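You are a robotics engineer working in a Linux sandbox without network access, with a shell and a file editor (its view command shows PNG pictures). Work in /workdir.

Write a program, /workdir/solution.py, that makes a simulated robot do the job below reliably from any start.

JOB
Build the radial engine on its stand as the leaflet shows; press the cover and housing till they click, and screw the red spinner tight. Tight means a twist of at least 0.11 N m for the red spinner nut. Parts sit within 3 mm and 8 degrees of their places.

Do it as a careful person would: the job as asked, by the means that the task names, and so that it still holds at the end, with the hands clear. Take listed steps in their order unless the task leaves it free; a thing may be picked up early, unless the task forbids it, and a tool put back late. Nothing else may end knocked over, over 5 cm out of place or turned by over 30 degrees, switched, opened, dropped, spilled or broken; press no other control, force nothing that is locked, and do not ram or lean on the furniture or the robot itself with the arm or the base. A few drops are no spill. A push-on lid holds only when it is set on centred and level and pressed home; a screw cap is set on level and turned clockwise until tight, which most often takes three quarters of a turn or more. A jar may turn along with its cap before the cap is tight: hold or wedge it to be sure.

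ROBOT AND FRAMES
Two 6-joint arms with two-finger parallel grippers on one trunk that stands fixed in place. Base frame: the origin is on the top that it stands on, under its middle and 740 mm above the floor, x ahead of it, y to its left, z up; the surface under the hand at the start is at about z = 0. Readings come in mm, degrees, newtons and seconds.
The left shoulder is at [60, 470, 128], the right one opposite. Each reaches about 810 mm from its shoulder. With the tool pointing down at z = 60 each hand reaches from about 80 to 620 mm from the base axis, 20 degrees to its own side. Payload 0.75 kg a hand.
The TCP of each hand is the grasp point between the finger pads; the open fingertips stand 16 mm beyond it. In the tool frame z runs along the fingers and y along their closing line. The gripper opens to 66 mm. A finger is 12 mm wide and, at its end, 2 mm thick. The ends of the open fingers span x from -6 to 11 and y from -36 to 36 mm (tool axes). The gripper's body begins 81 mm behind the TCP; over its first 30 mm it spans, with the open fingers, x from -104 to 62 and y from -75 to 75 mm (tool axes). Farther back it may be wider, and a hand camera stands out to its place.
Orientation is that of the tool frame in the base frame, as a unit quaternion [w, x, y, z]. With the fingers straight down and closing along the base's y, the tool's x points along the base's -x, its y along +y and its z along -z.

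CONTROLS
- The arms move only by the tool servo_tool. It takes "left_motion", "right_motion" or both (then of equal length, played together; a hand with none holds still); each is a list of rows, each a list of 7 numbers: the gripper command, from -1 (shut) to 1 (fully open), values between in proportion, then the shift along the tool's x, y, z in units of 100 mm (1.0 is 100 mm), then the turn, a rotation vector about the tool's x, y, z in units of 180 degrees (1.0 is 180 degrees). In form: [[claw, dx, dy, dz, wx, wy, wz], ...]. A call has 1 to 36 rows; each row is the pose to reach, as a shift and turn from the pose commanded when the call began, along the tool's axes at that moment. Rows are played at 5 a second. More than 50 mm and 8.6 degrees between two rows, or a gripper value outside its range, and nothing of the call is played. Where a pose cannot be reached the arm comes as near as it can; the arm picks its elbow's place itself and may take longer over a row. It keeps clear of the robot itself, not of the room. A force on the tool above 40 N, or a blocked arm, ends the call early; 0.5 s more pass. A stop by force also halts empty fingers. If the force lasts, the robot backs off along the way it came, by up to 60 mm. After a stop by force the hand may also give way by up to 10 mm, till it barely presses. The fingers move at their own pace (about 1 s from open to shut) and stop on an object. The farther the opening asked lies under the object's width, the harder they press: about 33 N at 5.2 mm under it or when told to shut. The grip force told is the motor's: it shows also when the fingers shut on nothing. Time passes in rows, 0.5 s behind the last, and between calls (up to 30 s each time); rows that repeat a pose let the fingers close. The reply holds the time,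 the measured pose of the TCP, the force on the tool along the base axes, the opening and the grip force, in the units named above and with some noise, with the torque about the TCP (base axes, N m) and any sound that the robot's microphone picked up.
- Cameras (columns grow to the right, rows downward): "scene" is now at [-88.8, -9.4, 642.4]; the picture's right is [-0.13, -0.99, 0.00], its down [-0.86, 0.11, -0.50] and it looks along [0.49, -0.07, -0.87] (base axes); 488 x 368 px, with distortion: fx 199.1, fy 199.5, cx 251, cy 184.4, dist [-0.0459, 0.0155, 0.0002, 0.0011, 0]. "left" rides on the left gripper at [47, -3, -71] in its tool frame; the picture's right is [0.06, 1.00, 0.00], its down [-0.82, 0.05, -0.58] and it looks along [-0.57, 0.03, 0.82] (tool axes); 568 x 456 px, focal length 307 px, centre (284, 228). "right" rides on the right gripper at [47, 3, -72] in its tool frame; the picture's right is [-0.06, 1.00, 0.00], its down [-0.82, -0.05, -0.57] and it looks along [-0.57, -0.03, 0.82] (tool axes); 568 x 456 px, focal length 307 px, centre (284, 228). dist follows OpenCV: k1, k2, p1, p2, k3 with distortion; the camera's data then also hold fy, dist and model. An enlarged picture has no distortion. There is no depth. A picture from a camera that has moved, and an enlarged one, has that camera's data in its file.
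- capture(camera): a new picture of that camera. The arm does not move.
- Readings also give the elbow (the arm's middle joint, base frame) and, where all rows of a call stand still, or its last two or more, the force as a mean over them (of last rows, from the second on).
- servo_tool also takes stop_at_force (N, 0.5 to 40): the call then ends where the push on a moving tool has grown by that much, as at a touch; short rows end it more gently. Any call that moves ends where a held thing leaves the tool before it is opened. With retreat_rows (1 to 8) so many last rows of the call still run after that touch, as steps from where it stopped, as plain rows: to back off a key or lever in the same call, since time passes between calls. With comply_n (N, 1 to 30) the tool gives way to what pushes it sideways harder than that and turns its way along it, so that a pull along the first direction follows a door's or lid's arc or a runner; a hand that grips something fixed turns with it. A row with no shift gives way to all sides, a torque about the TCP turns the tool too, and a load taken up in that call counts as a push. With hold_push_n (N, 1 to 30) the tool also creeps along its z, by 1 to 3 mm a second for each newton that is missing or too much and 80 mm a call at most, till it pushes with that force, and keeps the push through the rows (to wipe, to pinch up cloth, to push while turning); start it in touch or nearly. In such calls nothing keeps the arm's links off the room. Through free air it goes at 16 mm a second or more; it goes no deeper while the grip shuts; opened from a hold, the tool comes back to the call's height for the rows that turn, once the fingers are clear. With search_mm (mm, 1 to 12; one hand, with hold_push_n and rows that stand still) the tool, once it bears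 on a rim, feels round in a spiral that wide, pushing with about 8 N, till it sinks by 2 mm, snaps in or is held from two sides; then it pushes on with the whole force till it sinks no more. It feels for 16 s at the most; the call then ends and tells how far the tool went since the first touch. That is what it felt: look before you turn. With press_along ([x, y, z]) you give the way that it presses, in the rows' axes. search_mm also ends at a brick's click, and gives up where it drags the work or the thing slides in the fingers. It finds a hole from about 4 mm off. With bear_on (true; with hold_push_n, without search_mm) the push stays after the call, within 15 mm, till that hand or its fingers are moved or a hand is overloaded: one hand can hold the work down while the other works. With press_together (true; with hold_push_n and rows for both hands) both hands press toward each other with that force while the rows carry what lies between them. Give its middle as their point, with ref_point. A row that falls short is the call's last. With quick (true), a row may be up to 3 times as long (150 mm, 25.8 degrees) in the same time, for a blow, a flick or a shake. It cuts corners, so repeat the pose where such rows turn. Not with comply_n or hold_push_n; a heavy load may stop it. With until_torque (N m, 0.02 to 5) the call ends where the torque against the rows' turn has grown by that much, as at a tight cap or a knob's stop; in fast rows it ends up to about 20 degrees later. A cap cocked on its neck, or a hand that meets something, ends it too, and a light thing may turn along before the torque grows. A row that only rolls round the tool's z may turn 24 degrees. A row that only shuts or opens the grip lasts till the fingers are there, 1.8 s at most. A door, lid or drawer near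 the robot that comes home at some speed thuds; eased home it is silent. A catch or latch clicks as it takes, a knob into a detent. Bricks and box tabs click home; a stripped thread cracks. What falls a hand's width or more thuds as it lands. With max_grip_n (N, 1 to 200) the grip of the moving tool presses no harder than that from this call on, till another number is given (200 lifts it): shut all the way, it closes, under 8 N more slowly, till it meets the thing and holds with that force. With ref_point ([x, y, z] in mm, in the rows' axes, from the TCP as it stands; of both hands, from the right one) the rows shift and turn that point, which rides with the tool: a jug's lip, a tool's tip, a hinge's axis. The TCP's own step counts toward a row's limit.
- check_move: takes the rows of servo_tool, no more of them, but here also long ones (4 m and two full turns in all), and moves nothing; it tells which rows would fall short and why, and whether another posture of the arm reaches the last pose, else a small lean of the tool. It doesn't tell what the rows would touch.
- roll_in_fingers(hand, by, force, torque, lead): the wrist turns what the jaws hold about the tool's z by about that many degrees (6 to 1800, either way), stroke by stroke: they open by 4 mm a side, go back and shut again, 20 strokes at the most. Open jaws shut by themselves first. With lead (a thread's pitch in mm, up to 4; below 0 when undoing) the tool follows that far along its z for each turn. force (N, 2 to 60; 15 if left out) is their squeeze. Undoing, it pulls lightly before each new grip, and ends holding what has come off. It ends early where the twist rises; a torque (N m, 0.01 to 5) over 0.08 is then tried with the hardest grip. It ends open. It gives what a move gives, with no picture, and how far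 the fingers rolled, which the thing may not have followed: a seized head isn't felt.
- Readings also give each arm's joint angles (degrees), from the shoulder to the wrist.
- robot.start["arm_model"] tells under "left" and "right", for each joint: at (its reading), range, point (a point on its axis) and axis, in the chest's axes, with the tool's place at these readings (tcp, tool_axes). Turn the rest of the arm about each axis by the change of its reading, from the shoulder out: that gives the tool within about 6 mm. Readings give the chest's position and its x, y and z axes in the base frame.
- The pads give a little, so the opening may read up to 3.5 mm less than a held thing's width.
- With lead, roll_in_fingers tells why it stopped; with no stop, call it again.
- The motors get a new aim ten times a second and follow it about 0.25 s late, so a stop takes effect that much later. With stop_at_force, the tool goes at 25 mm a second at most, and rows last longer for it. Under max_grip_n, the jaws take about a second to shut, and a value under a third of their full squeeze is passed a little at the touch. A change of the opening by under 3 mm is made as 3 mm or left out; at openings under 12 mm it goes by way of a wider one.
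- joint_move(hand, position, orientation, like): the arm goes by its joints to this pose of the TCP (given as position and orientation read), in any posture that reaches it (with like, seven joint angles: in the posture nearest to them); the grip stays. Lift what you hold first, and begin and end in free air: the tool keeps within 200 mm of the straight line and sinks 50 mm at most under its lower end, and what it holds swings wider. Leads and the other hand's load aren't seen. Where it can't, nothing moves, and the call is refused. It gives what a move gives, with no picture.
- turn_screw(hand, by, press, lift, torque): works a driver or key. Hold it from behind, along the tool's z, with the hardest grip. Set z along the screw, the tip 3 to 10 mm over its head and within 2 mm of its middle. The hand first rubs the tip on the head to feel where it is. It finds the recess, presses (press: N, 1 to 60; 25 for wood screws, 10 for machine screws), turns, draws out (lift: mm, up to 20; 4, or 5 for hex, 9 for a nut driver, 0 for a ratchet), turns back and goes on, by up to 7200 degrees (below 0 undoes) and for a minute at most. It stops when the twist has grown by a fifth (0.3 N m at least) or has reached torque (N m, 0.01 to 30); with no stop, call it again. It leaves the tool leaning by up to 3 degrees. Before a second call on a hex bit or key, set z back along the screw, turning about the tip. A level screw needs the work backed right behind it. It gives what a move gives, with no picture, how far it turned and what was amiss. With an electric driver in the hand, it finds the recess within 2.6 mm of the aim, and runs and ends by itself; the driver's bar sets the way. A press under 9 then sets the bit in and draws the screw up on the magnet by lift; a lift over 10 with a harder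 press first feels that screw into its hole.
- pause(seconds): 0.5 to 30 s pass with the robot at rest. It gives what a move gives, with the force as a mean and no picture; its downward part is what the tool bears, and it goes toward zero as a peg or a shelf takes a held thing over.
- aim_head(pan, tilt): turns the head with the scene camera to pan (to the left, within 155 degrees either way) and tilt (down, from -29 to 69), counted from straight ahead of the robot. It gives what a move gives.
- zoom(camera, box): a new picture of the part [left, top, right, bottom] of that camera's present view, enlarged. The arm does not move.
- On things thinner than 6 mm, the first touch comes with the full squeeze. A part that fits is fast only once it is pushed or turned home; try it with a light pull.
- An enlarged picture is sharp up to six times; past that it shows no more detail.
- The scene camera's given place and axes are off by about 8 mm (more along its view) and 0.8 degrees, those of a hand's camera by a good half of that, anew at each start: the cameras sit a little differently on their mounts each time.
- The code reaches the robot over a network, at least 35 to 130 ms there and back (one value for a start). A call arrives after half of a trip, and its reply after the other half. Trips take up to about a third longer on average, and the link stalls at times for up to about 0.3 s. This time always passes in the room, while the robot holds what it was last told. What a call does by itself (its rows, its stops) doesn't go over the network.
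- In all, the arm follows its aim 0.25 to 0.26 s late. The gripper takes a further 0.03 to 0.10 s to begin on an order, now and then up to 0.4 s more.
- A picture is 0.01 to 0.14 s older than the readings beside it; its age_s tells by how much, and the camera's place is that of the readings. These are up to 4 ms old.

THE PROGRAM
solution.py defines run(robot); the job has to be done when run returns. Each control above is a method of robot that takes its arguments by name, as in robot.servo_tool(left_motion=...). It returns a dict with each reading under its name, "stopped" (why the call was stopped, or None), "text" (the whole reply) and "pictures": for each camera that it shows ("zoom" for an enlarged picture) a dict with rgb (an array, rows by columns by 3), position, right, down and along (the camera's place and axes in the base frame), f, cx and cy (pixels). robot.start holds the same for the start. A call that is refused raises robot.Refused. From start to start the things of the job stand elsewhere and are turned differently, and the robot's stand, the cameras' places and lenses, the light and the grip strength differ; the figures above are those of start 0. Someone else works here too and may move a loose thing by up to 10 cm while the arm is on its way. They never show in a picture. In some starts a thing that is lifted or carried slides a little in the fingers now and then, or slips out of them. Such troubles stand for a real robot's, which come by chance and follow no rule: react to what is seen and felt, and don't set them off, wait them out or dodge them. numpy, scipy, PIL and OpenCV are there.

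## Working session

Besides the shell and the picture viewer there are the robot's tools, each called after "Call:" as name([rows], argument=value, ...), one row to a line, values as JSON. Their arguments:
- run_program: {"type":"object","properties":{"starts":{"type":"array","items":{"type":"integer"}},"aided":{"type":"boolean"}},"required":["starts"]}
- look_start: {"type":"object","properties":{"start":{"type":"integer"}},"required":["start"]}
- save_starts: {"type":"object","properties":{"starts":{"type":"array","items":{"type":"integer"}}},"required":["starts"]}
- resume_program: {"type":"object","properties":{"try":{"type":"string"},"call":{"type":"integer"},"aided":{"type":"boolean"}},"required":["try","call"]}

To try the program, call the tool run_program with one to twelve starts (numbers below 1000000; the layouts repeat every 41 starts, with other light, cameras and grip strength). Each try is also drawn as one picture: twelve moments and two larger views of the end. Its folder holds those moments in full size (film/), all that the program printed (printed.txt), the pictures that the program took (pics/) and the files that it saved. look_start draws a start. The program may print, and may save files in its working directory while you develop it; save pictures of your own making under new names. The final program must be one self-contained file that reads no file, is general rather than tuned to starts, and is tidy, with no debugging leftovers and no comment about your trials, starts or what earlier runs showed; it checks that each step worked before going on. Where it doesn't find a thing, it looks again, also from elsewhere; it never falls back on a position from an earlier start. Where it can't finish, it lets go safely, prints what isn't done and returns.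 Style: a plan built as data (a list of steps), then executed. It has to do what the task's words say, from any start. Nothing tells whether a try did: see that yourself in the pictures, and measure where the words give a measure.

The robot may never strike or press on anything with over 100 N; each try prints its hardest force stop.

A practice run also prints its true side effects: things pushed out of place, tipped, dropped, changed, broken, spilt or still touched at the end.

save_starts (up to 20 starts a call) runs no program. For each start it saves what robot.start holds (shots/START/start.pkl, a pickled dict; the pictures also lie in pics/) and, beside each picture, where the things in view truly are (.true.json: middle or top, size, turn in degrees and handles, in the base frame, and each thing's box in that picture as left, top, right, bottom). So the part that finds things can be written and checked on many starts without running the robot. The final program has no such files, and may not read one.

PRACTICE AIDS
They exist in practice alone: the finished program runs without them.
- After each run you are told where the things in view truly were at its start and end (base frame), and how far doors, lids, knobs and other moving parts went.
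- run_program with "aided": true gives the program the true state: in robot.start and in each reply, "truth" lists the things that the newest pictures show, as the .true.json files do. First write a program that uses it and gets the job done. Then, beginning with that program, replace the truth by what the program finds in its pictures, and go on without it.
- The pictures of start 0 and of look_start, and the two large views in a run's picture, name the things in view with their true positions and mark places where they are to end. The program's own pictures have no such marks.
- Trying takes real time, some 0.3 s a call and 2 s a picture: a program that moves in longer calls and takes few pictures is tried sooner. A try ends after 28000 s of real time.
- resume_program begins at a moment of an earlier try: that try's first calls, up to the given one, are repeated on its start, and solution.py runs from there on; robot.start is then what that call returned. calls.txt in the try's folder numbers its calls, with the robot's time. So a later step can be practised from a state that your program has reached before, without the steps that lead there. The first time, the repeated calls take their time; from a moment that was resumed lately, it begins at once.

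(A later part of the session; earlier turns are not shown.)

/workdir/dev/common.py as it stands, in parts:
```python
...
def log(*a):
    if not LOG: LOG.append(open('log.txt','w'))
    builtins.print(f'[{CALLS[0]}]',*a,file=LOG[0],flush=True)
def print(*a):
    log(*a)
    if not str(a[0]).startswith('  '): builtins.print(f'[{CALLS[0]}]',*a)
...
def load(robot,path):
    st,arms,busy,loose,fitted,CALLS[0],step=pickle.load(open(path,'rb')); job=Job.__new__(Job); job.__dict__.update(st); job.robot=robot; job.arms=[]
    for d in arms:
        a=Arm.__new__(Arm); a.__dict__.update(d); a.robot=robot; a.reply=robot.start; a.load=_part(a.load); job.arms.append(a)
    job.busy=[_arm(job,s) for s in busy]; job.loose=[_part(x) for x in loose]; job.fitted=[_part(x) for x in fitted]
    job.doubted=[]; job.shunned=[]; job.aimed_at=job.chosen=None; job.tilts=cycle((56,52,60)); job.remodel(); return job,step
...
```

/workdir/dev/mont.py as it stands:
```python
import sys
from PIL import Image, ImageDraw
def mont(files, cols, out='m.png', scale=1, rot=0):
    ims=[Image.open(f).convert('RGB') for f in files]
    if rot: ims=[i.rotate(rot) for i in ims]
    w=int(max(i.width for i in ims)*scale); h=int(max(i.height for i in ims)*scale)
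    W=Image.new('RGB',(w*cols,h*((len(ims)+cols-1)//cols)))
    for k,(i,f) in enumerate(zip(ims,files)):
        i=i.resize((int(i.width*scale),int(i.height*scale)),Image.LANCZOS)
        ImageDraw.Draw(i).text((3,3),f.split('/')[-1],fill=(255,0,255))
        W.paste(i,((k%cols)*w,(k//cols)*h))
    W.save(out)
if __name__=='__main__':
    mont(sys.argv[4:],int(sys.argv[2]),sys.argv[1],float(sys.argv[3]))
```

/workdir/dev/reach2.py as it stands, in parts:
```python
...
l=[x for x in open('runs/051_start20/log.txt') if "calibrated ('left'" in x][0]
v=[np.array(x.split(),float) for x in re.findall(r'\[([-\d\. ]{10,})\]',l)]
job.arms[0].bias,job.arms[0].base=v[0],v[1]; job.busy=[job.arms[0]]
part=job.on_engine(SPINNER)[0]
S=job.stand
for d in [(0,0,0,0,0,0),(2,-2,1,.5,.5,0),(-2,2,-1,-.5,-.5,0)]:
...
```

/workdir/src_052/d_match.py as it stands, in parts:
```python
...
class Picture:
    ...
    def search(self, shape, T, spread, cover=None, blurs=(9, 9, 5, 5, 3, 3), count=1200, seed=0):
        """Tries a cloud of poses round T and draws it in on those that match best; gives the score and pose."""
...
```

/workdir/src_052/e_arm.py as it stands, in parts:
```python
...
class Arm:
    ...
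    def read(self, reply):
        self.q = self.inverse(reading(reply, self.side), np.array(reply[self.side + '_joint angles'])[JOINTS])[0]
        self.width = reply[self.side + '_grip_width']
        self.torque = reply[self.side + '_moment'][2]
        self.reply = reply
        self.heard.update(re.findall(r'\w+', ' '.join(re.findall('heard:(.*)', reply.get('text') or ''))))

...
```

```bash
cd /workdir && cat src/d_match.py src/g_survey.py; cat mk.sh
```

```text
# ---------------------------------------------------------------- fitting models to pictures

POOR, FAIR, GOOD = .4, .5, .64    # shares of an outline that the edges in a picture meet


def sample(image, uv):
    uv = (uv - .5).astype(np.float32)
    return cv2.remap(image, uv[..., 0], uv[..., 1], cv2.INTER_LINEAR, borderMode=cv2.BORDER_REPLICATE)


def hidden(points, tris):
    """Which points (camera frame) lie behind one of the triangles."""
    a, b, c = tris.transpose(1, 0, 2)
    n = np.cross(b - a, c - a)
    depth = (n * a).sum(1)
    a, b, c, n, depth = (x[depth < -1e-6].astype(np.float32) for x in (a, b, c, n, depth))
    walls = [np.cross(u, v).T for u, v in ((a, b), (b, c), (c, a))]
    near = (points - .25 * unit(points)).astype(np.float32)
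    out = np.zeros(len(points), bool)
    for k in range(0, len(points), 64):
        p = near[k:k + 64]
        inside = np.maximum(np.maximum(p @ walls[0], p @ walls[1]), p @ walls[2]) <= 0
        out[k:k + 64] = (inside & (p @ n.T < depth)).any(1)
    return out


class Picture:
    """A picture with its lens and its edges. Poses in here are those of shapes in the camera's frame."""

    def __init__(self, data):
        self.rgb, self.f = data['rgb'], float(data['f'])
        self.centre = np.array([data['cx'], data['cy']], float)
        self.size = np.array(self.rgb.shape[1::-1])
        self.camera = pose(squared_up([data['right'], data['down'], data['along']]), data['position'])
        self.smooth = cv2.GaussianBlur(self.rgb.astype(np.float32), (0, 0), .9)
        self.gx, self.gy = (cv2.Sobel(self.smooth, -1, *d, ksize=3) / 8 for d in ((1, 0), (0, 1)))
        self.power = (self.gx ** 2 + self.gy ** 2).sum(2)
        self.grain = 1.6 * np.sqrt(np.percentile(self.power[::3, ::3], 40))
        self.maps = {}

    def project(self, points):
        return points[..., :2] / points[..., 2:] * self.f + self.centre

    def shows(self, points, margin=3):
        uv = self.project(points)
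        return (points[..., 2] > 15) & ((uv > margin) & (uv < self.size - margin)).all(-1)

    def outline(self, shape, T, cover=None, gap=5.):
        """Points on the edges that can be seen, and the edges' directions (both in the shape's frame)."""
        a, b, n1, n2 = shape.edges.transpose(1, 0, 2)
        view = inv(T)[:3, 3] - (a + b) / 2
        s1, s2 = (n1 * view).sum(1), (n2 * view).sum(1)
        keep = (s1 * s2 < 0) | ((s1 > 0) & ((n1 * n2).sum(1) < .8))
        keep &= (apply(T, a)[:, 2] > 15) & (apply(T, b)[:, 2] > 15)
        a, b = a[keep], b[keep]
        length = np.linalg.norm(self.project(apply(T, a)) - self.project(apply(T, b)), axis=1)
        ends = np.r_[0, np.cumsum(length)]
        along = np.arange(gap / 2, ends[-1], gap)
        k = np.searchsorted(ends, along) - 1
        margin = np.clip(2 / length[k], 0, .5)
        points = a[k] + (b - a)[k] * np.clip((along - ends[k]) / length[k], margin, 1 - margin)[:, None]
        seen = self.shows(apply(T, points))
        tris = apply(T, shape.tris)
        seen[seen] = ~hidden(apply(T, points[seen]), tris if cover is None else np.concatenate([tris, cover.tris]))
        return points[seen], unit(b - a)[k[seen]]

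    def normals(self, T, points, directions):
        uv = self.project(apply(T, points))
        t = unit(self.project(apply(T, points + .1 * directions)) - uv)
        return uv, np.c_[-t[:, 1], t[:, 0]]

    def crossings(self, uv, n, reach):
        """Along each normal: where edges that run the same way cross it, and how clear they are (0 to 1)."""
        steps = np.arange(-reach - 1, reach + 1.1)
        t = np.c_[n[:, 1], -n[:, 0]][:, None]
        at = uv[:, None] + n[:, None] * steps[:, None]
        gx, gy, colour = (sum(sample(g, at + t * k) for k in (-1.5, 0, 1.5)) / 3
                          for g in (self.gx, self.gy, self.smooth))
        across = np.linalg.norm(gx * n[:, None, :1] + gy * n[:, None, 1:], axis=2)
        along = np.linalg.norm(gx * t[..., :1] + gy * t[..., 1:], axis=2)
        l, m, r = across[:, :-2], across[:, 1:-1], across[:, 2:]
        peak = (m > l) & (m >= r) & (along[:, 1:-1] < .6 * m)
        where = steps[1:-1] + np.where(peak, .5 * (l - r) / np.minimum(l - 2 * m + r, -1e-6), 0)
        return where, peak * m ** 2 / (m ** 2 + (self.grain + .015 * colour[:, 1:-1].mean(2)) ** 2)

    def evidence(self, shape, T, cover):
        """How much more of the outline is met by edges than chance would have it."""
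        points, directions = self.outline(shape, T, cover, 3)
        if len(points) < 4:
            return 0
        where, clear = self.crossings(*self.normals(T, points, directions), 2)
        return ((clear * (np.abs(where) < 1.3)).max(1) - .3).sum()

    def nearness(self, blur):
        """For eight directions, how much more of such an edge lies near each pixel than round about."""
        if blur not in self.maps:
            clear = self.power / (self.power + (1.5 * self.grain + .03 * self.smooth.mean(2)) ** 2)
            c = (self.gx ** 2 - self.gy ** 2).sum(2) / (self.power + 1e-6)
            s = 2 * (self.gx * self.gy).sum(2) / (self.power + 1e-6)
            maps = []
            for a in np.arange(8) * np.pi / 4:
                m = np.clip(2 * clear * (c * np.cos(a) + s * np.sin(a) - .5), 0, 1).astype(np.float32)
                m = cv2.GaussianBlur(cv2.dilate(m, np.ones((blur, blur))), (0, 0), .5 * blur)
                maps.append(m - .5 * cv2.blur(m, (6 * blur + 9,) * 2))
            self.maps[blur] = np.array(maps)
        return self.maps[blur]

    def directions(self, T, points, directions):
        uv, n = self.normals(T, points, directions)
        return uv.astype(int), np.round(np.arctan2(n[:, 1], n[:, 0]) * 8 / np.pi).astype(int) % 8

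    def slide(self, shape, T, radius, cover=None, blur=3, gap=4.):
        """Slides the outline over the picture by up to radius pixels; gives the best score and its pose."""
        points, directions = self.outline(shape, T, cover, gap)
        if len(points) < 12:
            return -1., T
        uv, ways = self.directions(T, points, directions)
        r = int(radius)
        low, high = uv.min(0) - r, uv.max(0) + r + 1
        inner = self.nearness(blur)[:, max(low[1], 0):high[1], max(low[0], 0):high[0]]
        maps = np.pad(inner, [(0, 0)] + [(max(-low[k], 0), max(high[k] - self.size[k], 0)) for k in (1, 0)])
        score = sum(maps[k, v:v + 2 * r + 1, u:u + 2 * r + 1] for k, (u, v) in zip(ways, uv - uv.min(0)))
        dv, du = np.array(np.unravel_index(score.argmax(), score.shape)) - r
        mid = apply(T, points.mean(0))
        moved = mid + np.array([du, dv, 0]) * mid[2] / self.f
        return float(score.max()) / len(points), twist(np.r_[0, 0, 0, np.degrees(np.cross(unit(mid), unit(moved)))]) @ T

    def sweep(self, shape, T, angles, radius, cover=None, blur=3):
        """Slides the outline in each of these headings; gives the best score and its pose."""
        return max((self.slide(shape, T @ turn('z', a), radius, cover, blur) for a in angles), key=first)

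    def search(self, shape, T, spread, cover=None, blurs=(9, 9, 5, 5, 3, 3), count=1200, seed=0):
        """Tries a cloud of poses round T and draws it in on those that match best; gives the score and pose."""
        rng = np.random.default_rng(seed)
        spread = np.array(spread, float)
        cloud = rng.normal(size=(count, 6)) * spread
        best, top = np.zeros(6), -1.
        for k, blur in enumerate(blurs):
            if k % 2 == 0:
                points, directions = self.outline(shape, T @ twist(best), cover)
                if len(points) < 12:
                    return -1., T
                some = rng.permutation(len(points))[:260]
                points, ways = points[some], self.directions(T @ twist(best), points[some], directions[some])[1]
            R = T[:3, :3] @ Rotation.from_rotvec(cloud[:, 3:], degrees=True).as_matrix()
            uv = self.project(points @ R.transpose(0, 2, 1) + apply(T, cloud[:, None, :3]))
            u, v = np.clip(uv, 0, self.size - 1).astype(int).transpose(2, 0, 1)
            score = self.nearness(blur)[ways, v, u].mean(1) - .004 * ((cloud / spread) ** 2).sum(1)
            elite = cloud[np.argsort(-score)[:count // 30]]
            best, top = elite[0], score.max()
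            a, b, c = elite[rng.integers(len(elite), size=(3, count))]
            cloud = a + (b - c) * rng.uniform(.1, .7, (count, 1)) + .02 * spread * rng.normal(size=(count, 6))
            cloud[:len(elite)] = elite
        return float(top), T @ twist(best)


def refine(pictures, shape, T, spread, cover=None, prior=None, reaches=(5, 3, 2)):
    """Draws the outline onto the pictures' edges; gives the share of it that is met, and the pose."""
    prior = T if prior is None else prior
    weight = np.diag(1 / np.square(np.array(spread, float)))
    met = []
    for reach in reaches:
        found = []
        for picture in pictures:
            points, directions = picture.outline(shape, T, cover)
            if len(points) > 3:
                r = max(2, int(reach * np.sqrt(picture.f / pictures[0].f)))
                uv, n = picture.normals(T, points, directions)
                found.append((picture, points, uv, n, r, *picture.crossings(uv, n, r)))
        if not found:
            return 0., T
        for step in range(5):
            H, g, met = weight.copy(), -weight @ untwist(inv(prior) @ T), []
            for picture, points, uv, n, r, where, clear in found:
                at = apply(T, points)
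                miss = where - ((picture.project(at) - uv) * n).sum(1)[:, None]
                sigma = max(.7, .6 * r * .7 ** step)
                w = clear * np.exp(-.5 * (miss / sigma) ** 2)
                w /= (w.sum(1, keepdims=True) + .3) * (1 + sigma) ** 2
                d = np.c_[n, -(n * at[:, :2]).sum(1) / at[:, 2]] * picture.f / at[:, 2:] @ T[:3, :3]
                J = np.c_[d, np.radians(np.cross(points, d))]
                H += J.T @ (J * w.sum(1)[:, None])
                g += J.T @ (w * miss).sum(1)
                met.append((clear * (np.abs(miss) < 1.3)).max(1))
            T = T @ twist(np.linalg.solve(H, g))
    return float(np.concatenate(met).mean()), T


def match(pictures, shape, T, spread, give, cover=None, tries=6):
    """Searches round T, ever more widely, until the outline is well met; gives the likeliest share and pose."""
    found = [refine(pictures, shape, T, give, cover)]
    for k in range(tries):
        start = T @ twist(np.random.default_rng(k).normal(size=6) * spread * (k > 1))
        rough = pictures[-(k % 2)].search(shape, start, np.multiply(spread, 1 + k // 2 / 2), cover, seed=k)[1]
        found.append(refine(pictures, shape, rough, give, cover))
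        if max(fit[0] for fit in found) > GOOD:
            break
    return max(found, key=lambda fit: fit[0] - .012 * np.linalg.norm(untwist(inv(T) @ fit[1]) / spread))


def find_lean(pictures, shape, T, top, give, cover):
    """A flat top looks much the same however it leans: tries every lean about it, for what is seen of the sides."""
    def evidence(T):
        return sum(picture.evidence(shape, T, cover) for picture in pictures)
    for step in (4, 1.5):
        leans = product(np.arange(-7, 8) * step, repeat=2)
        poses = sorted((T @ up(top) @ twist([0, 0, 0, x, y, 0]) @ up(-top) for x, y in leans), key=evidence)
        fits = [refine(pictures, shape, T, give, cover, reaches=(2, 1, 1)) for T in poses[-5:]]
        share, T = max(fits, key=lambda fit: evidence(fit[1]))
    return share, T


# ---------------------------------------------------------------- finding things with the scene camera

def panorama(robot, tilt):
    """The bench in one sharp picture, pieced together from enlarged ones."""
    robot.aim_head(pan=0, tilt=tilt)
    whole = robot.capture(camera='scene')['pictures']['scene']
    f, cx, cy, canvas = 880, 830, 290, np.zeros((700, 1660, 3), np.uint8)
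    size, half = np.array(whole['rgb'].shape[1::-1]), whole['f'] * np.array([.29, .22])
    for u, v in [(u, v) for u in (-.72, .72, -.24, .24) for v in (-.145, .27)]:
        centre = np.clip([whole['cx'] + whole['f'] * u, whole['cy'] + whole['f'] * v], half + .1, size - half - .1)
        tile = robot.zoom(camera='scene', box=np.r_[centre - half, centre + half].tolist())['pictures']['zoom']
        k = f / tile['f']
        move = np.array([[k, 0, cx - .5 - k * (tile['cx'] - .5)], [0, k, cy - .5 - k * (tile['cy'] - .5)]])
        cv2.warpAffine(tile['rgb'], move, canvas.shape[1::-1], canvas, cv2.INTER_LINEAR, cv2.BORDER_TRANSPARENT)
    return Picture({**whole, 'rgb': canvas, 'f': f, 'cx': cx, 'cy': cy})


GRID = 2.    # mm a pixel in the views from above
SPOTS = np.stack(np.meshgrid(np.arange(30, 650, GRID), np.arange(-560, 580, GRID), indexing='ij'), -1)


def silhouette(tris, size):
    image = np.zeros(size[::-1], np.uint8)
    for corners in np.clip(tris * 4 - 2, -2e4, 2e4).astype(np.int32):
        cv2.fillConvexPoly(image, corners, 1, shift=2)
    return image


def grown(image, pixels):
    return cv2.dilate(image, cv2.getStructuringElement(cv2.MORPH_ELLIPSE, (2 * pixels + 1,) * 2))


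def likeness(picture, tint, z, cover):
    """The bench at a height, as if seen from above: how like a tint it is, where nothing known covers it."""
    points = apply(inv(picture.camera), np.dstack([SPOTS, np.full(SPOTS.shape[:2], z)]))
    uv, colours = picture.project(points), picture.smooth[::4, ::4].reshape(-1, 3)
    colours = colours[colours.max(1) <= max(250, np.median(colours.max(1)))]
    white = np.median(colours[colours.min(1) >= np.percentile(colours.min(1), 85)], 0)
    r, g, b = np.moveaxis(np.log((sample(picture.smooth, uv) + 8) / (white + 8)), -1, 0)
    off = (np.dstack([g, r - g, g - b]) - tint) / ([.25, .06, .09] + .2 * np.abs(tint))
    covered = grown(silhouette(picture.project(cover.tris[(cover.tris[..., 2] > 5).all(1)]), picture.size), 2)
    return (np.exp(-.5 * (off ** 2).sum(2)) * picture.shows(points) * (1 - sample(covered, uv))).astype(np.float32)


def patches(like, shape, headings):
    """Where the shape's footprint stands out most in a map of likeness: the contrast and the pose, best first."""
    n, maps = int(np.abs(shape.tris[..., :2]).max() / GRID) + 12, []
    for angle in headings:
        foot = silhouette(apply(turn('z', angle), shape.tris)[..., 1::-1] / GRID + n + .5, (2 * n + 1,) * 2)
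        rim = grown(foot, 8) - grown(foot, 4)
        maps.append(cv2.filter2D(like, -1, foot / foot.sum() - rim / rim.sum(), borderType=cv2.BORDER_REPLICATE))
    best = np.max(maps, 0)
    for i, j in sorted(np.argwhere((best == grown(best, 8)) & (best > .15)).tolist(), key=lambda ij: -best[tuple(ij)]):
        yield best[i, j], shift(*SPOTS[i, j], BOARD) @ turn('z', headings[np.argmax([m[i, j] for m in maps])])


def find_stand(picture):
    """The pose of the stand in the camera's frame, found by its copper ring."""
    ring = lathe([(79, 0), (87, 0)], caps=False)
    for light in LIGHTS:
        for _, T in islice(patches(likeness(picture, np.add(COPPER, light), 40, NOTHING), ring, [0]), 3):
            rough = picture.sweep(STAND, inv(picture.camera) @ levelled(T, 0), range(-26, 26, 3), 12)[1]
            share, seen = match([picture], STAND, rough, (2, 2, 5, 1, 1, 2), (20, 20, 20, 2, 2, 9))
            if share > FAIR:
                return max(seen @ circle(7, 0, 0), key=lambda T: picture.slide(boss_model(), T, 1, blur=1, gap=1)[0])
    raise Trouble('the stand is not in sight')


def find_parts(picture, kind, light, cover):
    """The loose parts of a kind that a picture shows by their tint and their outline, the surest first."""
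    world, candidates, found = inv(picture.camera), [], []
    like = likeness(picture, np.add(kind.tint, light), BOARD + min(kind.height, 30) / 2, cover)
    angles = {1: (-10, 0, 10, 170, 180, 190), 2: range(-8, 9, 2), 4: range(0, 90, 8)}.get(kind.ways, [0])
    for contrast, T in islice(patches(like, kind.shape, range(0, 180, 10) if kind.ways < 4 else [0]), 24):
        score, seen = picture.sweep(kind.plain, world @ T, angles, 8 * picture.f / (world @ T)[2, 3], cover)
        seen = picture.camera @ seen
        ray = seen[:3, 3] - picture.camera[:3, 3]
        if score > .28 and contrast * score > .115:
            candidates.append((-contrast * score, levelled(shift(*ray * (BOARD - seen[2, 3]) / ray[2]) @ seen, BOARD)))
    for _, T in sorted(candidates, key=first):
        if all(np.linalg.norm(part.points() - T[:3, 3], axis=1).min() > 8 for part in found):
            found.append(Part(kind, T))
    return found


#!/bin/bash
cd /workdir; cat src/[a-y]_*.py dev/common.py "$@" > solution.py
```

```bash
cd /workdir && cat dev/x_base.py && python3 - <<'E'
import re,collections
L=open('runs/054_start34/log.txt').read().splitlines()
print(len(L)); print('\n'.join(l[:260] for l in L if 'CHECK' in l)[:1500])
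E
cat dev/reach2.py dev/common.py dev/x_yaw.py
```

```text
def run(robot):
    robot=Spy(robot); job=Job(robot); arm=job.arms[0]; arm.opening=46
    job.park()
    def goal(r,z,h,tx=0,ty=0): return shift(60+r,475,z)@turn('x',tx)@turn('y',ty)@turn('z',h)@DOWN
    out=[]
    for h in (30,60,90,120,150,180,210,240,270,300,330):
        try: job.travel(arm,goal(215,110,h))
        except Trouble as e: log(h,e); continue
        for r in (200,180,170,160,150,140,130,120,105):
            for z in (60,30,5):
                T=goal(r,z,h)@inv(TIPS)
                rep=robot.r.check_move(left_motion=[np.r_[arm.opening/33-1,untwist(inv(arm.aim)@T)/np.repeat([100,180],3)].tolist()])
                log('CHECK',h,r,z,arm.joints_for(goal(r,z,h))[0].round(),rep['text'][:330].replace('\n',' | '))
        for r in (200,180,170,160,150,140,130,120,105):
            try: arm.step(goal(r,60,h)); log('MOVE',h,r,'ok')
            except (robot.Refused,Trouble) as e: log('MOVE',h,r,e); break
        arm.relax(); arm.step(goal(215,110,h))
382
[5] CHECK 30 200 60 [  -1.  -23.  143.   -0.   60. -151.] every row is in reach
[5] CHECK 30 200 30 [  -1.  -19.  147.   -0.   52. -151.] every row is in reach
[5] CHECK 30 200 5 [  -1.  -14.  149.   -0.   45. -151.] every row is in reach
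[5] CHECK 30 180 60 [  -1.  -27.  147.   -0.   61. -151.] every row is in reach
[5] CHECK 30 180 30 [  -1.  -23.  150.   -0.   53. -151.] every row is in reach
[5] CHECK 30 180 5 [  -1.  -18.  153.   -0.   45. -151.] every row is in reach
[5] CHECK 30 170 60 [  -1.  -30.  148.   -0.   62. -151.] every row is in reach
[5] CHECK 30 170 30 [  -1.  -25.  152.   -0.   53. -151.] every row is in reach
[5] CHECK 30 170 5 [  -1.  -20.  155.   -0.   46. -151.] every row is in reach
[5] CHECK 30 160 60 [  -1.  -32.  150.   -0.   63. -151.] every row is in reach
[5] CHECK 30 160 30 [  -1.  -28.  153.   -0.   54. -151.] every row is in reach
[5] CHECK 30 160 5 [  -1.  -23.  156.   -0.   46. -151.] left hand would fall short: row 1 (row 1: the arm would meet the robot's body; short by 4.0 mm and 0.0 degrees; no clear posture reaches the last pose from here; it does with the tool turned by [13.0, 8.
[5] CHECK 30 150 60 [  -1.  -35.  151.   -0.   64. -151.] every row is in reach
[5] CHECK 30 150 30 [  -1.  -30.  155.   -0.   55. -151.] left hand would fall short: row 1 (row 1: the arm would meet the robot's body; short by 7.0 mm and 0.0 degrees; no clear posture reaches the last pose from here; it does with the tool turned by [13.0, 8
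[5] CHECK 30 150 5 [ 
import glob,pickle,sys,os,re
src=''.join(open(f).read() for f in sorted(glob.glob('src/[a-y]_*.py')))+open('dev/common.py').read()
import builtins
exec(src)
class R: start={}
ref=[f for f in glob.glob('runs/049_start291/s_*.pkl') if pickle.load(open(f,'rb'))[-1]=='screw the spinner tight'][0]
full,_=load(R,ref)
job,_=load(R,sorted(glob.glob('runs/051_start20/s_*.pkl'),key=lambda f:int(re.findall(r's_(\d+)',f)[0]))[-1])
job.fitted=full.fitted; job.remodel()
l=[x for x in open('runs/051_start20/log.txt') if "calibrated ('left'" in x][0]
v=[np.array(x.split(),float) for x in re.findall(r'\[([-\d\. ]{10,})\]',l)]
job.arms[0].bias,job.arms[0].base=v[0],v[1]; job.busy=[job.arms[0]]
part=job.on_engine(SPINNER)[0]
S=job.stand
for d in [(0,0,0,0,0,0),(2,-2,1,.5,.5,0),(-2,2,-1,-.5,-.5,0)]:
  for h in (0,10,20):
    job.stand=S@twist(d); part.pose=up(134.7)@turn('z',h)
    grasps=part.pose@up(4)@SPINNER.grasps
    others = sum((p.kind.plain.at(p.pose) for p in job.fitted if p is not part), STAND).points()
    costs=np.array([job.seat_costs(arm, part.kind, job.stand @ grasps, others) for arm in job.arms])
    a,g=np.unravel_index((costs - [[arm in job.busy] for arm in job.arms]).argmin(), costs.shape)
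    arm,grasp,top=job.arms[a],grasps[g],job.engine_points[:,2].max()
    T=levelled(job.stand, top + 30 - grasp[2, 3]) @ grasp
    q,miss=arm.joints_for(T); q2,m2=arm.joints_for(job.stand@grasp)
    allq,allm=arm.joints_for(levelled(job.stand, top + 30 - grasp[2, 3]) @ grasps)
    builtins.print(a,g,costs[a,g].round(1),miss.round(1),q.round(0),'|',m2.round(1),q2.round(0),'\n   ',allm[::3].round(0),allq[::3,5].round(0),'\n   ',costs[:,::3].round(0))
import pickle,time,os,sys,functools,json,builtins,traceback
np.set_printoptions(precision=2,suppress=True,linewidth=200)
CALLS=[0]; LAST={}; CLOCK=[0.]; QUIET=['detect','verify','find_parts']; LOG=[]
def log(*a):
    if not LOG: LOG.append(open('log.txt','w'))
    builtins.print(f'[{CALLS[0]}]',*a,file=LOG[0],flush=True)
def print(*a):
    log(*a)
    if not str(a[0]).startswith('  '): builtins.print(f'[{CALLS[0]}]',*a)
def draw(pic,shape,T,cover=None,scale=1,col=(0,255,0),im=None,gamma=.7):
    if im is None:
        im=cv2.resize(pic.rgb,None,fx=scale,fy=scale,interpolation=cv2.INTER_CUBIC); im=(255*(im/255.)**gamma).astype(np.uint8)
    if shape is None: return im
    P,D=pic.outline(shape,T,cover,gap=5/scale)
    for u in pic.project(apply(T,P))*scale: cv2.circle(im,(int(u[0]*8-4),int(u[1]*8-4)),4,col,-1,cv2.LINE_AA,3)
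    return im
def _name(shape):
    for k in KINDS:
        if shape is k.shape: return k.name
    return 'stand'
_match=match
def match(pictures,shape,T,spread,give,cover=None,*a,**k):
    share,T1=_match(pictures,shape,T,spread,give,cover,*a,**k)
    who=sys._getframe(1).f_code.co_name
    if who=='sight': who=sys._getframe(2).f_code.co_name
    if who not in QUIET and pictures[0].size[0]<1000:
        log(f'      {who} {_name(shape)} {share:.2f}')
        if LAST.get('pic') is not pictures[0]: LAST.update(pic=pictures[0],ims=[draw(p,None,None) for p in pictures],n=0)
        for p,im in zip(pictures,LAST['ims']): draw(p,shape,T1,cover,1,((0,255,0),(255,0,255),(0,255,255))[LAST['n']%3],im)
        LAST['n']+=1; cv2.imwrite(f'd{CALLS[0]:04d}.jpg',np.hstack([cv2.resize(i,tuple(pictures[0].size)) for i in LAST['ims']])[:,:,::-1],[1,80])
    return share,T1
class Spy:
    def __init__(s,robot): s.r=robot; s.start=robot.start; s.Refused=robot.Refused; s.truth=robot.start.get('truth')
    def __getattr__(s,n):
        def call(**k):
            CALLS[0]+=1
            try: rep=getattr(s.r,n)(**k)
            except s.Refused as e:
                log('REFUSED',n,e); raise
            CLOCK[0]=rep.get('t',CLOCK[0])
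            if rep.get('truth') and n=='capture': s.truth=rep['truth']
            odd=[l for l in rep['text'].split('\n') if l and not l.startswith(('left_','right_','chest','head','t:','left joints','right joints'))] if n not in('capture','zoom') else []
            if odd: log(f'   {n} SAYS',odd)
            return rep
        return call
def trace(cls,name,fmt=None):
    f=getattr(cls,name)
    @functools.wraps(f)
    def g(self,*a,**k):
        r=f(self,*a,**k); fmt(self,a,r); return r
    setattr(cls,name,g)
    for i,st in enumerate(PLAN):
        if st[1] is f: PLAN[i]=(st[0],g,*st[2:])
def _tl(k): return k.tilts+(-62,62)*bool(k.topples)
def force(arm): return np.array(arm.reply[arm.side+'_contact_force'])
trace(Arm,'grip',lambda arm,a,r: log('   grip',a,arm.width))
trace(Arm,'push',lambda arm,a,r: log('   push',a,arm.tips()[:3,3],force(arm)))
trace(Arm,'roll',lambda arm,a,r: log('   roll',a,r,arm.q[5].round(1),arm.torque,arm.tips()[2,3].round(1)))
trace(Arm,'sink',lambda arm,a,r: log('   sink',np.round(a,1),force(arm),'load z',arm.carried()[2,3].round(1) if arm.load else ''))
trace(Job,'home_in',lambda j,a,r: log('   home_in',untwist(inv(a[1])@a[0].tips()),force(a[0])))
trace(Job,'choose',lambda j,a,r: log('  CHOOSE',a[0].name,untwist(r[0].pose),'seat',round(float(heading(r[1]))),j.arms[r[2][0]].side,'grasp',a[0].headings[r[2][1]//len(_tl(a[0]))],_tl(a[0])[r[2][1]%len(_tl(a[0]))]))
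trace(Job,'see_load',lambda j,a,r: log('   held',untwist(inv(a[0].load.pose)@DOWN),a[0].width))
def _rel(j,arm,seat):
    k=arm.load.kind; return untwist(inv(j.stand@seat@shift(*k.key))@arm.carried()@shift(*k.key))
trace(Job,'see_both',lambda j,a,r: log('   both: stand',untwist(j.stand),'rel',_rel(j,a[0],j.aimed_at.pose)))
trace(Job,'line_up',lambda j,a,r: log('   lined up',_rel(j,a[0],inv(j.stand)@a[1]@a[0].load.pose)))
trace(Job,'see_seat',lambda j,a,r: log('   seat',None if r is None else untwist(inv(a[2])@r)))
trace(Job,'see_propeller',lambda j,a,r: log('   propeller',r))
trace(Job,'put_down',lambda j,a,r: print('put down',j.loose[-1].kind.name,untwist(j.loose[-1].pose)))
def _arm(j,s): return j.arms[s=='right']
trace(Job,'calibrate',lambda j,a,r: log('   calibrated',a,_arm(j,a[0]).bias,_arm(j,a[0]).base,untwist(_arm(j,a[0]).mount@inv(_arm(j,a[0]).rough_mount))))
_panorama=panorama
def panorama(robot,*a):
    p=_panorama(robot,*a); cv2.imwrite(f'pan{CALLS[0]:04d}.png',p.rgb[:,:,::-1])
    json.dump(dict(f=p.f,cx=p.centre[0],cy=p.centre[1],position=p.camera[:3,3].tolist(),right=p.camera[:3,0].tolist(),down=p.camera[:3,1].tolist(),along=p.camera[:3,2].tolist(),truth=robot.truth),open(f'pan{CALLS[0]:04d}.json','w'))
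    return p
NAMES={'finned cylinder':CYLINDER,'planet gear':GEAR,'crankcase cover':COVER,'blue gear housing':HOUSING,'wooden propeller':PROPELLER,'red spinner nut':SPINNER}
def true_parts(truth):
    out=[]
    for t in truth:
        if t['name'] in NAMES:
            k=NAMES[t['name']]; out.append(Part(k,shift(*t['centre'])@turn('z',t['yaw'])@up(-t['size'][2]/2)))
    return out
def _found(j,a,r):
    T=true_parts(j.robot.truth or []); off=np.r_[j.stand[:2,3]-[370.3,15.1]]
    log('   found',{k.name:j.missing(k) for k in KINDS if j.missing(k)} or 'all','stand',untwist(j.stand))
    if j.fitted or len(j.loose)<15:
        for p in j.loose: log('      ',p.kind.name,untwist(p.pose).round(0))
        for t in j.robot.truth or []:
            if t['name'] in NAMES and (t['centre'][2]<40 or t['tilt']>5): log('       true',t['name'],t['centre'],t['size'],t['yaw'],'tilt',t['tilt'])
trace(Job,'collect',_found)
def _flat(p): return p and (p.kind.name,p.pose)
def _part(x): return x and Part({k.name:k for k in KINDS}[x[0]],x[1])
def save(job,step):
    st={k:v for k,v in job.__dict__.items() if k not in('robot','arms','busy','loose','fitted','engine','engine_points','doubted','aimed_at','tilts','chosen','shunned')}
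    arms=[{**{k:v for k,v in a.__dict__.items() if k not in('robot','reply')},'load':_flat(a.load)} for a in job.arms]
    pickle.dump((st,arms,[a.side for a in job.busy],[_flat(p) for p in job.loose],[_flat(p) for p in job.fitted],CALLS[0],step),open(f's_{CALLS[0]}.pkl','wb'))
def load(robot,path):
    st,arms,busy,loose,fitted,CALLS[0],step=pickle.load(open(path,'rb')); job=Job.__new__(Job); job.__dict__.update(st); job.robot=robot; job.arms=[]
    for d in arms:
        a=Arm.__new__(Arm); a.__dict__.update(d); a.robot=robot; a.reply=robot.start; a.load=_part(a.load); job.arms.append(a)
    job.busy=[_arm(job,s) for s in busy]; job.loose=[_part(x) for x in loose]; job.fitted=[_part(x) for x in fitted]
    job.doubted=[]; job.shunned=[]; job.aimed_at=job.chosen=None; job.tilts=cycle((56,52,60)); job.remodel(); return job,step
_succeeds=succeeds; T0=time.time(); RESUME=None; STOP=None
class Halt(Exception): pass
def succeeds(job,action,*a):
    name=next((st[0] for st in PLAN if st[1] is action and tuple(st[2:])==a),action.__name__)
    if name==STOP: raise Halt
    save(job,name); log('STEP',name,'t',CLOCK[0],'real',round(time.time()-T0))
    r=_succeeds(job,action,*a)
    if not r: print('failed:',name)
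    return r
_run=run; _Job=Job
def run(robot):
    robot=Spy(robot)
    if RESUME:
        job,step=load(robot,RESUME); names=[st[0] for st in PLAN]
        if step in names: del PLAN[:names.index(step)]
        _Job.__init__=lambda s,r: s.__dict__.update(job.__dict__)
    try: _run(robot)
    except Halt: pass
    except Exception: log(traceback.format_exc()); raise
    print('end t',CLOCK[0],'real',round(time.time()-T0))
def _yaws(robot):
    t=robot.capture(camera='left').get('truth') or []
    d={x['name'].split()[-1]:(x['yaw'],x['centre'][2]) for x in t if any(w in x['name'] for w in('spinner','housing','propeller','cover'))}
    rel=(d['nut'][0]-d['housing'][0])%360 if 'nut' in d and 'housing' in d else None
    log('      YAWS',d,'nut-housing',rel)
_roll=Arm.roll
def roll(arm,angle,pace,**k):
    r=_roll(arm,angle,pace,**k)
    if angle>0: _yaws(arm.robot)
    return r
Arm.roll=roll
trace(Job,'see_propeller',lambda j,a,r: _yaws(j.robot))
```

```bash
cd /workdir && cat runs/053_start35/printed.txt | cut -c1-400; echo ----; cat runs/053_start33/printed.txt | cut -c1-300; ls runs/053_start35 | head; ls shots | head -50
```

```text
Trouble: it found no way there; nothing moved.
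Trouble: it found no way there; nothing moved.
Trouble: it found no way there; nothing moved.
Trouble: it found no way there; nothing moved.
Trouble: it found no way there; nothing moved.
Trouble: it found no way there; nothing moved.
Not done: start the spinner on its thread; screw the spinner tight; set the propeller straight; take the hands away
----
Trouble: the stand cannot be made out.
Trouble: the stand cannot be made out.
Trouble: the stand cannot be made out.
Trouble: the stand cannot be made out.
The spinner took 0.15 N m.
The engine is built.
calls.txt
film
film.png
pics
printed.txt
solution.py
0
1
10
11
12
13
14
15
16
17
18
19
2
3
4
5
6
7
8
9
```

```bash
cd /workdir && python3 - <<'E'
import re,collections
L=open('runs/054_start34/log.txt').read().splitlines()
tab=collections.defaultdict(dict)
for l in L:
    m=re.search(r'CHECK (\d+) (\d+) (\d+) (\[.*?\]) (.*)',l)
    if m:
        h,r,z=map(int,m.groups()[:3]); s=re.search(r'short by ([\d.]+) mm',m[5])
        tab[h,z][r]=float(s[1]) if s else 0
for k in sorted(tab): print(k,' '.join(f'{r}:{v:4.0f}' for r,v in tab[k].items()))
E
tail -30 runs/053_start35/calls.txt | cut -c1-260; python3 - <<'E'
import pickle
s=pickle.load(open('/workdir/shots/0/start.pkl','rb'))
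print(s['arm_model']['left'])
E
```

```text
(30, 5) 200:   0 180:   0 170:   0 160:   4 150:  20 140:  31 130:  41 120:  49 105:  61
(30, 30) 200:   0 180:   0 170:   0 160:   0 150:   7 140:  17 130:  26 120:  34 105:  48
(30, 60) 200:   0 180:   0 170:   0 160:   0 150:   0 140:   0 130:  10 120:  20 105:  32
(60, 5) 200:   0 180:   0 170:   0 160:  13 150:  27 140:  38 130:  46 120:  54 105:  67
(60, 30) 200:   0 180:   0 170:   0 160:   4 150:  15 140:  22 130:  31 120:  40 105:  54
(60, 60) 200:   0 180:   0 170:   0 160:   0 150:   0 140:   7 130:  15 120:  24 105:  38
(90, 5) 200:   0 180:   0 170:   0 160:   0 150:  21 140:  35 130:  45 120:  53 105:  65
(90, 30) 200:   0 180:   0 170:   0 160:   0 150:  10 140:  21 130:  30 120:  38 105:  52
(90, 60) 200:   0 180:   0 170:   0 160:   0 150:   0 140:   7 130:  15 120:  24 105:  38
(120, 5) 200:   0 180:   0 170:   0 160:   0 150:  21 140:  29 130:  39 120:  48 105:  61
(120, 30) 200:   0 180:   0 170:   0 160:   0 150:   6 140:  15 130:  25 120:  34 105:  47
(120, 60) 200:   0 180:   0 170:   0 160:   0 150:   0 140:   0 130:  10 120:  20 105:  33
(150, 5) 200:   0 180:   0 170:   0 160:   0 150:   9 140:  24 130:  30 120:  39 105:  52
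(150, 30) 200:   0 180:   0 170:   0 160:   0 150:   0 140:   7 130:  17 120:  26 105:  40
(150, 60) 200:   0 180:   0 170:   0 160:   0 150:   0 140:   0 130:   4 120:  14 105:  28
(180, 5) 200:   0 180:   0 170:   0 160:   0 150:   0 140:   0 130:   7 120:  23 105:  35
(180, 30) 200:   0 180:   0 170:   0 160:   0 150:   0 140:   0 130:   0 120:   8 105:  24
(180, 60) 200:   0 180:   0 170:   0 160:   0 150:   0 140:   0 130:   0 120:   0 105:  16
(210, 5) 200:   0 180:   0 170:   0 160:   0 150:  13 140:  25 130:  33 120:  41 105:  55
(210, 30) 200:   0 180:   0 170:   0 160:   0 150:   0 140:   9 130:  20 120:  29 105:  43
(210, 60) 200:   0 180:   0 170:   0 160:   0 150:   0 140:   0 130:   8 120:  17 105:  30
(240, 5) 200:   0 180:   0 170:   0 160:   9 150:  25 140:  35 130:  45 120:  53 105:  65
(240, 30) 200:   0 180:   0 170:   0 160:   0 150:  12 140:  21 130:  30 120:  40 105:  52
(240, 60) 200:   0 180:   0 170:   0 160:   0 150:   0 140:   7 130:  15 120:  24 105:  38
(270, 5) 200:   0 180:   0 170:   0 160:   0 150:  21 140:  35 130:  45 120:  53 105:  65
(270, 30) 200:   0 180:   0 170:   0 160:   0 150:  12 140:  21 130:  30 120:  40 105:  52
(270, 60) 200:   0 180:   0 170:   0 160:   0 150:   0 140:   7 130:  15 120:  24 105:  38
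(300, 5) 200:   0 180:   0 170:   0 160:  14 150:  27 140:  36 130:  45 120:  53 105:  64
(300, 30) 200:   0 180:   0 170:   0 160:   0 150:  12 140:  21 130:  29 120:  38 105:  51
(300, 60) 200:   0 180:   0 170:   0 160:   0 150:   0 140:   4 130:  13 120:  21 105:  34
(330, 5) 200:   0 180:   0 170:   0 160:   0 150:  17 140:  29 130:  38 120:  47 105:  58
(330, 30) 200:   0 180:   0 170:   0 160:   0 150:   6 140:  14 130:  24 120:  32 105:  44
(330, 60) 200:   0 180:   0 170:   0 160:   0 150:   0 140:   0 130:   7 120:  17 105:  29
738 924.8 s zoom
739 924.9 s zoom
740 925.1 s zoom
741 925.2 s zoom
742 925.3 s zoom
743 925.4 s zoom
744 925.5 s zoom
745 933.0 s servo_tool
746 933.2 s capture
747 933.3 s zoom
748 941.0 s servo_tool
749 941.2 s capture
750 941.3 s zoom
751 942.5 s joint_move
752 943.5 s joint_move
753 944.9 s servo_tool
754 945.9 s joint_move
755 946.9 s joint_move
756 947.8 s joint_move
757 950.3 s servo_tool
758 951.5 s aim_head
759 951.6 s capture
760 951.7 s zoom
761 951.8 s zoom
762 951.9 s zoom
763 952.1 s zoom
764 952.2 s zoom
765 952.3 s zoom
766 952.4 s zoom
767 952.6 s zoom
{'at': [49.22, 0.87, 0.0, 77.88, 0.07, 102.44, 48.98], 'range': [[-175.0, 175.0], [-104.0, 70.0], [0.0, 0.0], [2.0, 178.0], [-175.0, 175.0], [-105.0, 126.0], [-175.0, 175.0]], 'point': [[60.0, 470.0, -48.0], [60.0, 470.0, 0.0], [60.0, 470.0, 0.0], [101.9, 421.5, 299.1], [230.0, 272.9, 338.1], [294.0, 198.7, 357.6], [292.5, 200.2, 252.9]], 'axis': [[0.0, 0.0, -1.0], [0.7572, 0.6532, 0.0], [0.0, 0.0, 0.0], [0.7572, 0.6532, 0.0], [-0.6406, 0.7427, -0.1951], [0.7574, 0.653, -0.0012], [0.0145, -0.0149, 0.9998]], 'slides': [False, False, False, False, False, False, False], 'tcp': [291.2, 201.7, 157.9], 'tool_axes': [[-0.9999, 0.0036, 0.0138], [0.0038, 0.9999, 0.0149], [-0.0137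, 0.0149, -0.9998]]}
```

View /workdir/runs/053_start35/film.png

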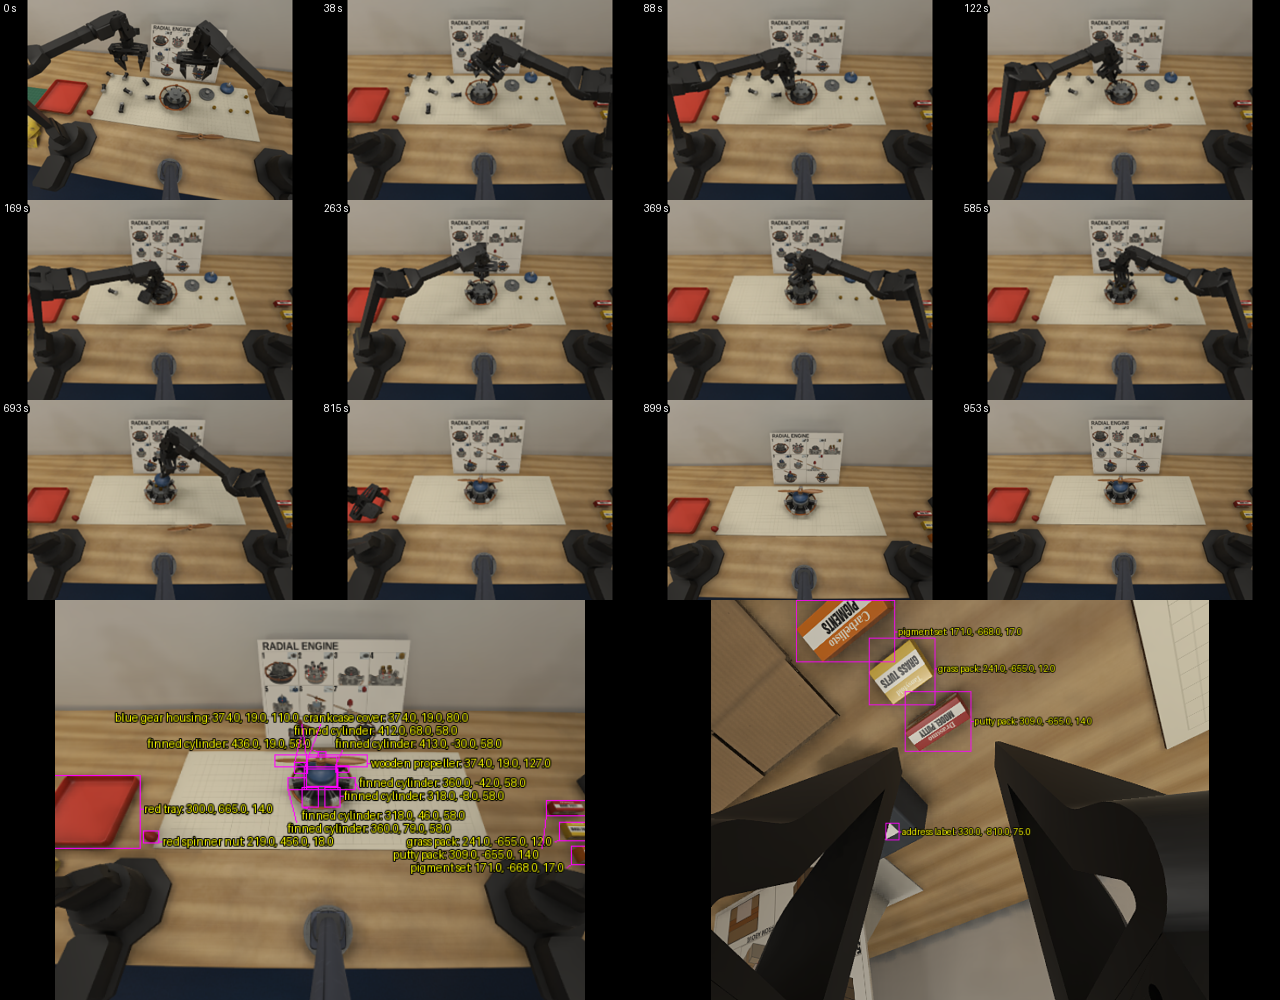

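```bash
cd /workdir && export OMP_NUM_THREADS=1; rm -f m.png; ls runs/053_start33/pics | tail -150 | tr '\n' ' ' | sed 's/[0-9]*_[a-z]*.json//g'; python3 dev/mont.py m.png 3 0.9 runs/053_start33/pics/{797_left,798_zoom,817_left,821_left,822_zoom}.png; cat dev/ed.py
```

```text
 683_zoom.png  695_left.png  696_zoom.png  700_left.png  701_zoom.png  707_left.png  708_zoom.png  711_left.png  721_left.png  722_zoom.png  742_left.png  743_zoom.png  758_left.png  759_zoom.png  771_left.png  772_zoom.png  785_left.png  786_zoom.png  797_left.png  798_zoom.png  807_scene.png  808_zoom.png  809_zoom.png  810_zoom.png  811_zoom.png  812_zoom.png  813_zoom.png  814_zoom.png  815_zoom.png  817_left.png  821_left.png  822_zoom.png  830_scene.png  831_zoom.png  832_zoom.png  833_zoom.png  834_zoom.png  835_zoom.png  836_zoom.png  837_zoom.png  838_zoom.png  840_left.png  844_left.png  845_zoom.png  853_scene.png  854_zoom.png  855_zoom.png  856_zoom.png  857_zoom.png  858_zoom.png  859_zoom.png  860_zoom.png  861_zoom.png  863_left.png  867_left.png  868_zoom.png  876_scene.png  877_zoom.png  878_zoom.png  879_zoom.png  880_zoom.png  881_zoom.png  882_zoom.png  883_zoom.png  884_zoom.png  886_left.png  890_left.png  891_zoom.png  904_left.png  905_zoom.png  939_left.png  941_left.png  954_left.png  959_right.png  970_right.png def sub(path, *pairs):
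    path='/workdir/'+path; s=open(path).read()
    for a,b in zip(pairs[::2],pairs[1::2]):
        assert s.count(a)==1,(path,a,s.count(a))
        s=s.replace(a,b)
    open(path,'w').write(s)
def between(path,a,b,new):
    path='/workdir/'+path; s=open(path).read(); assert s.count(a)==1,(a,s.count(a)); i=s.index(a); j=s.index(b,i+1) if b else len(s)
    open(path,'w').write(s[:i]+new+s[j:])
```

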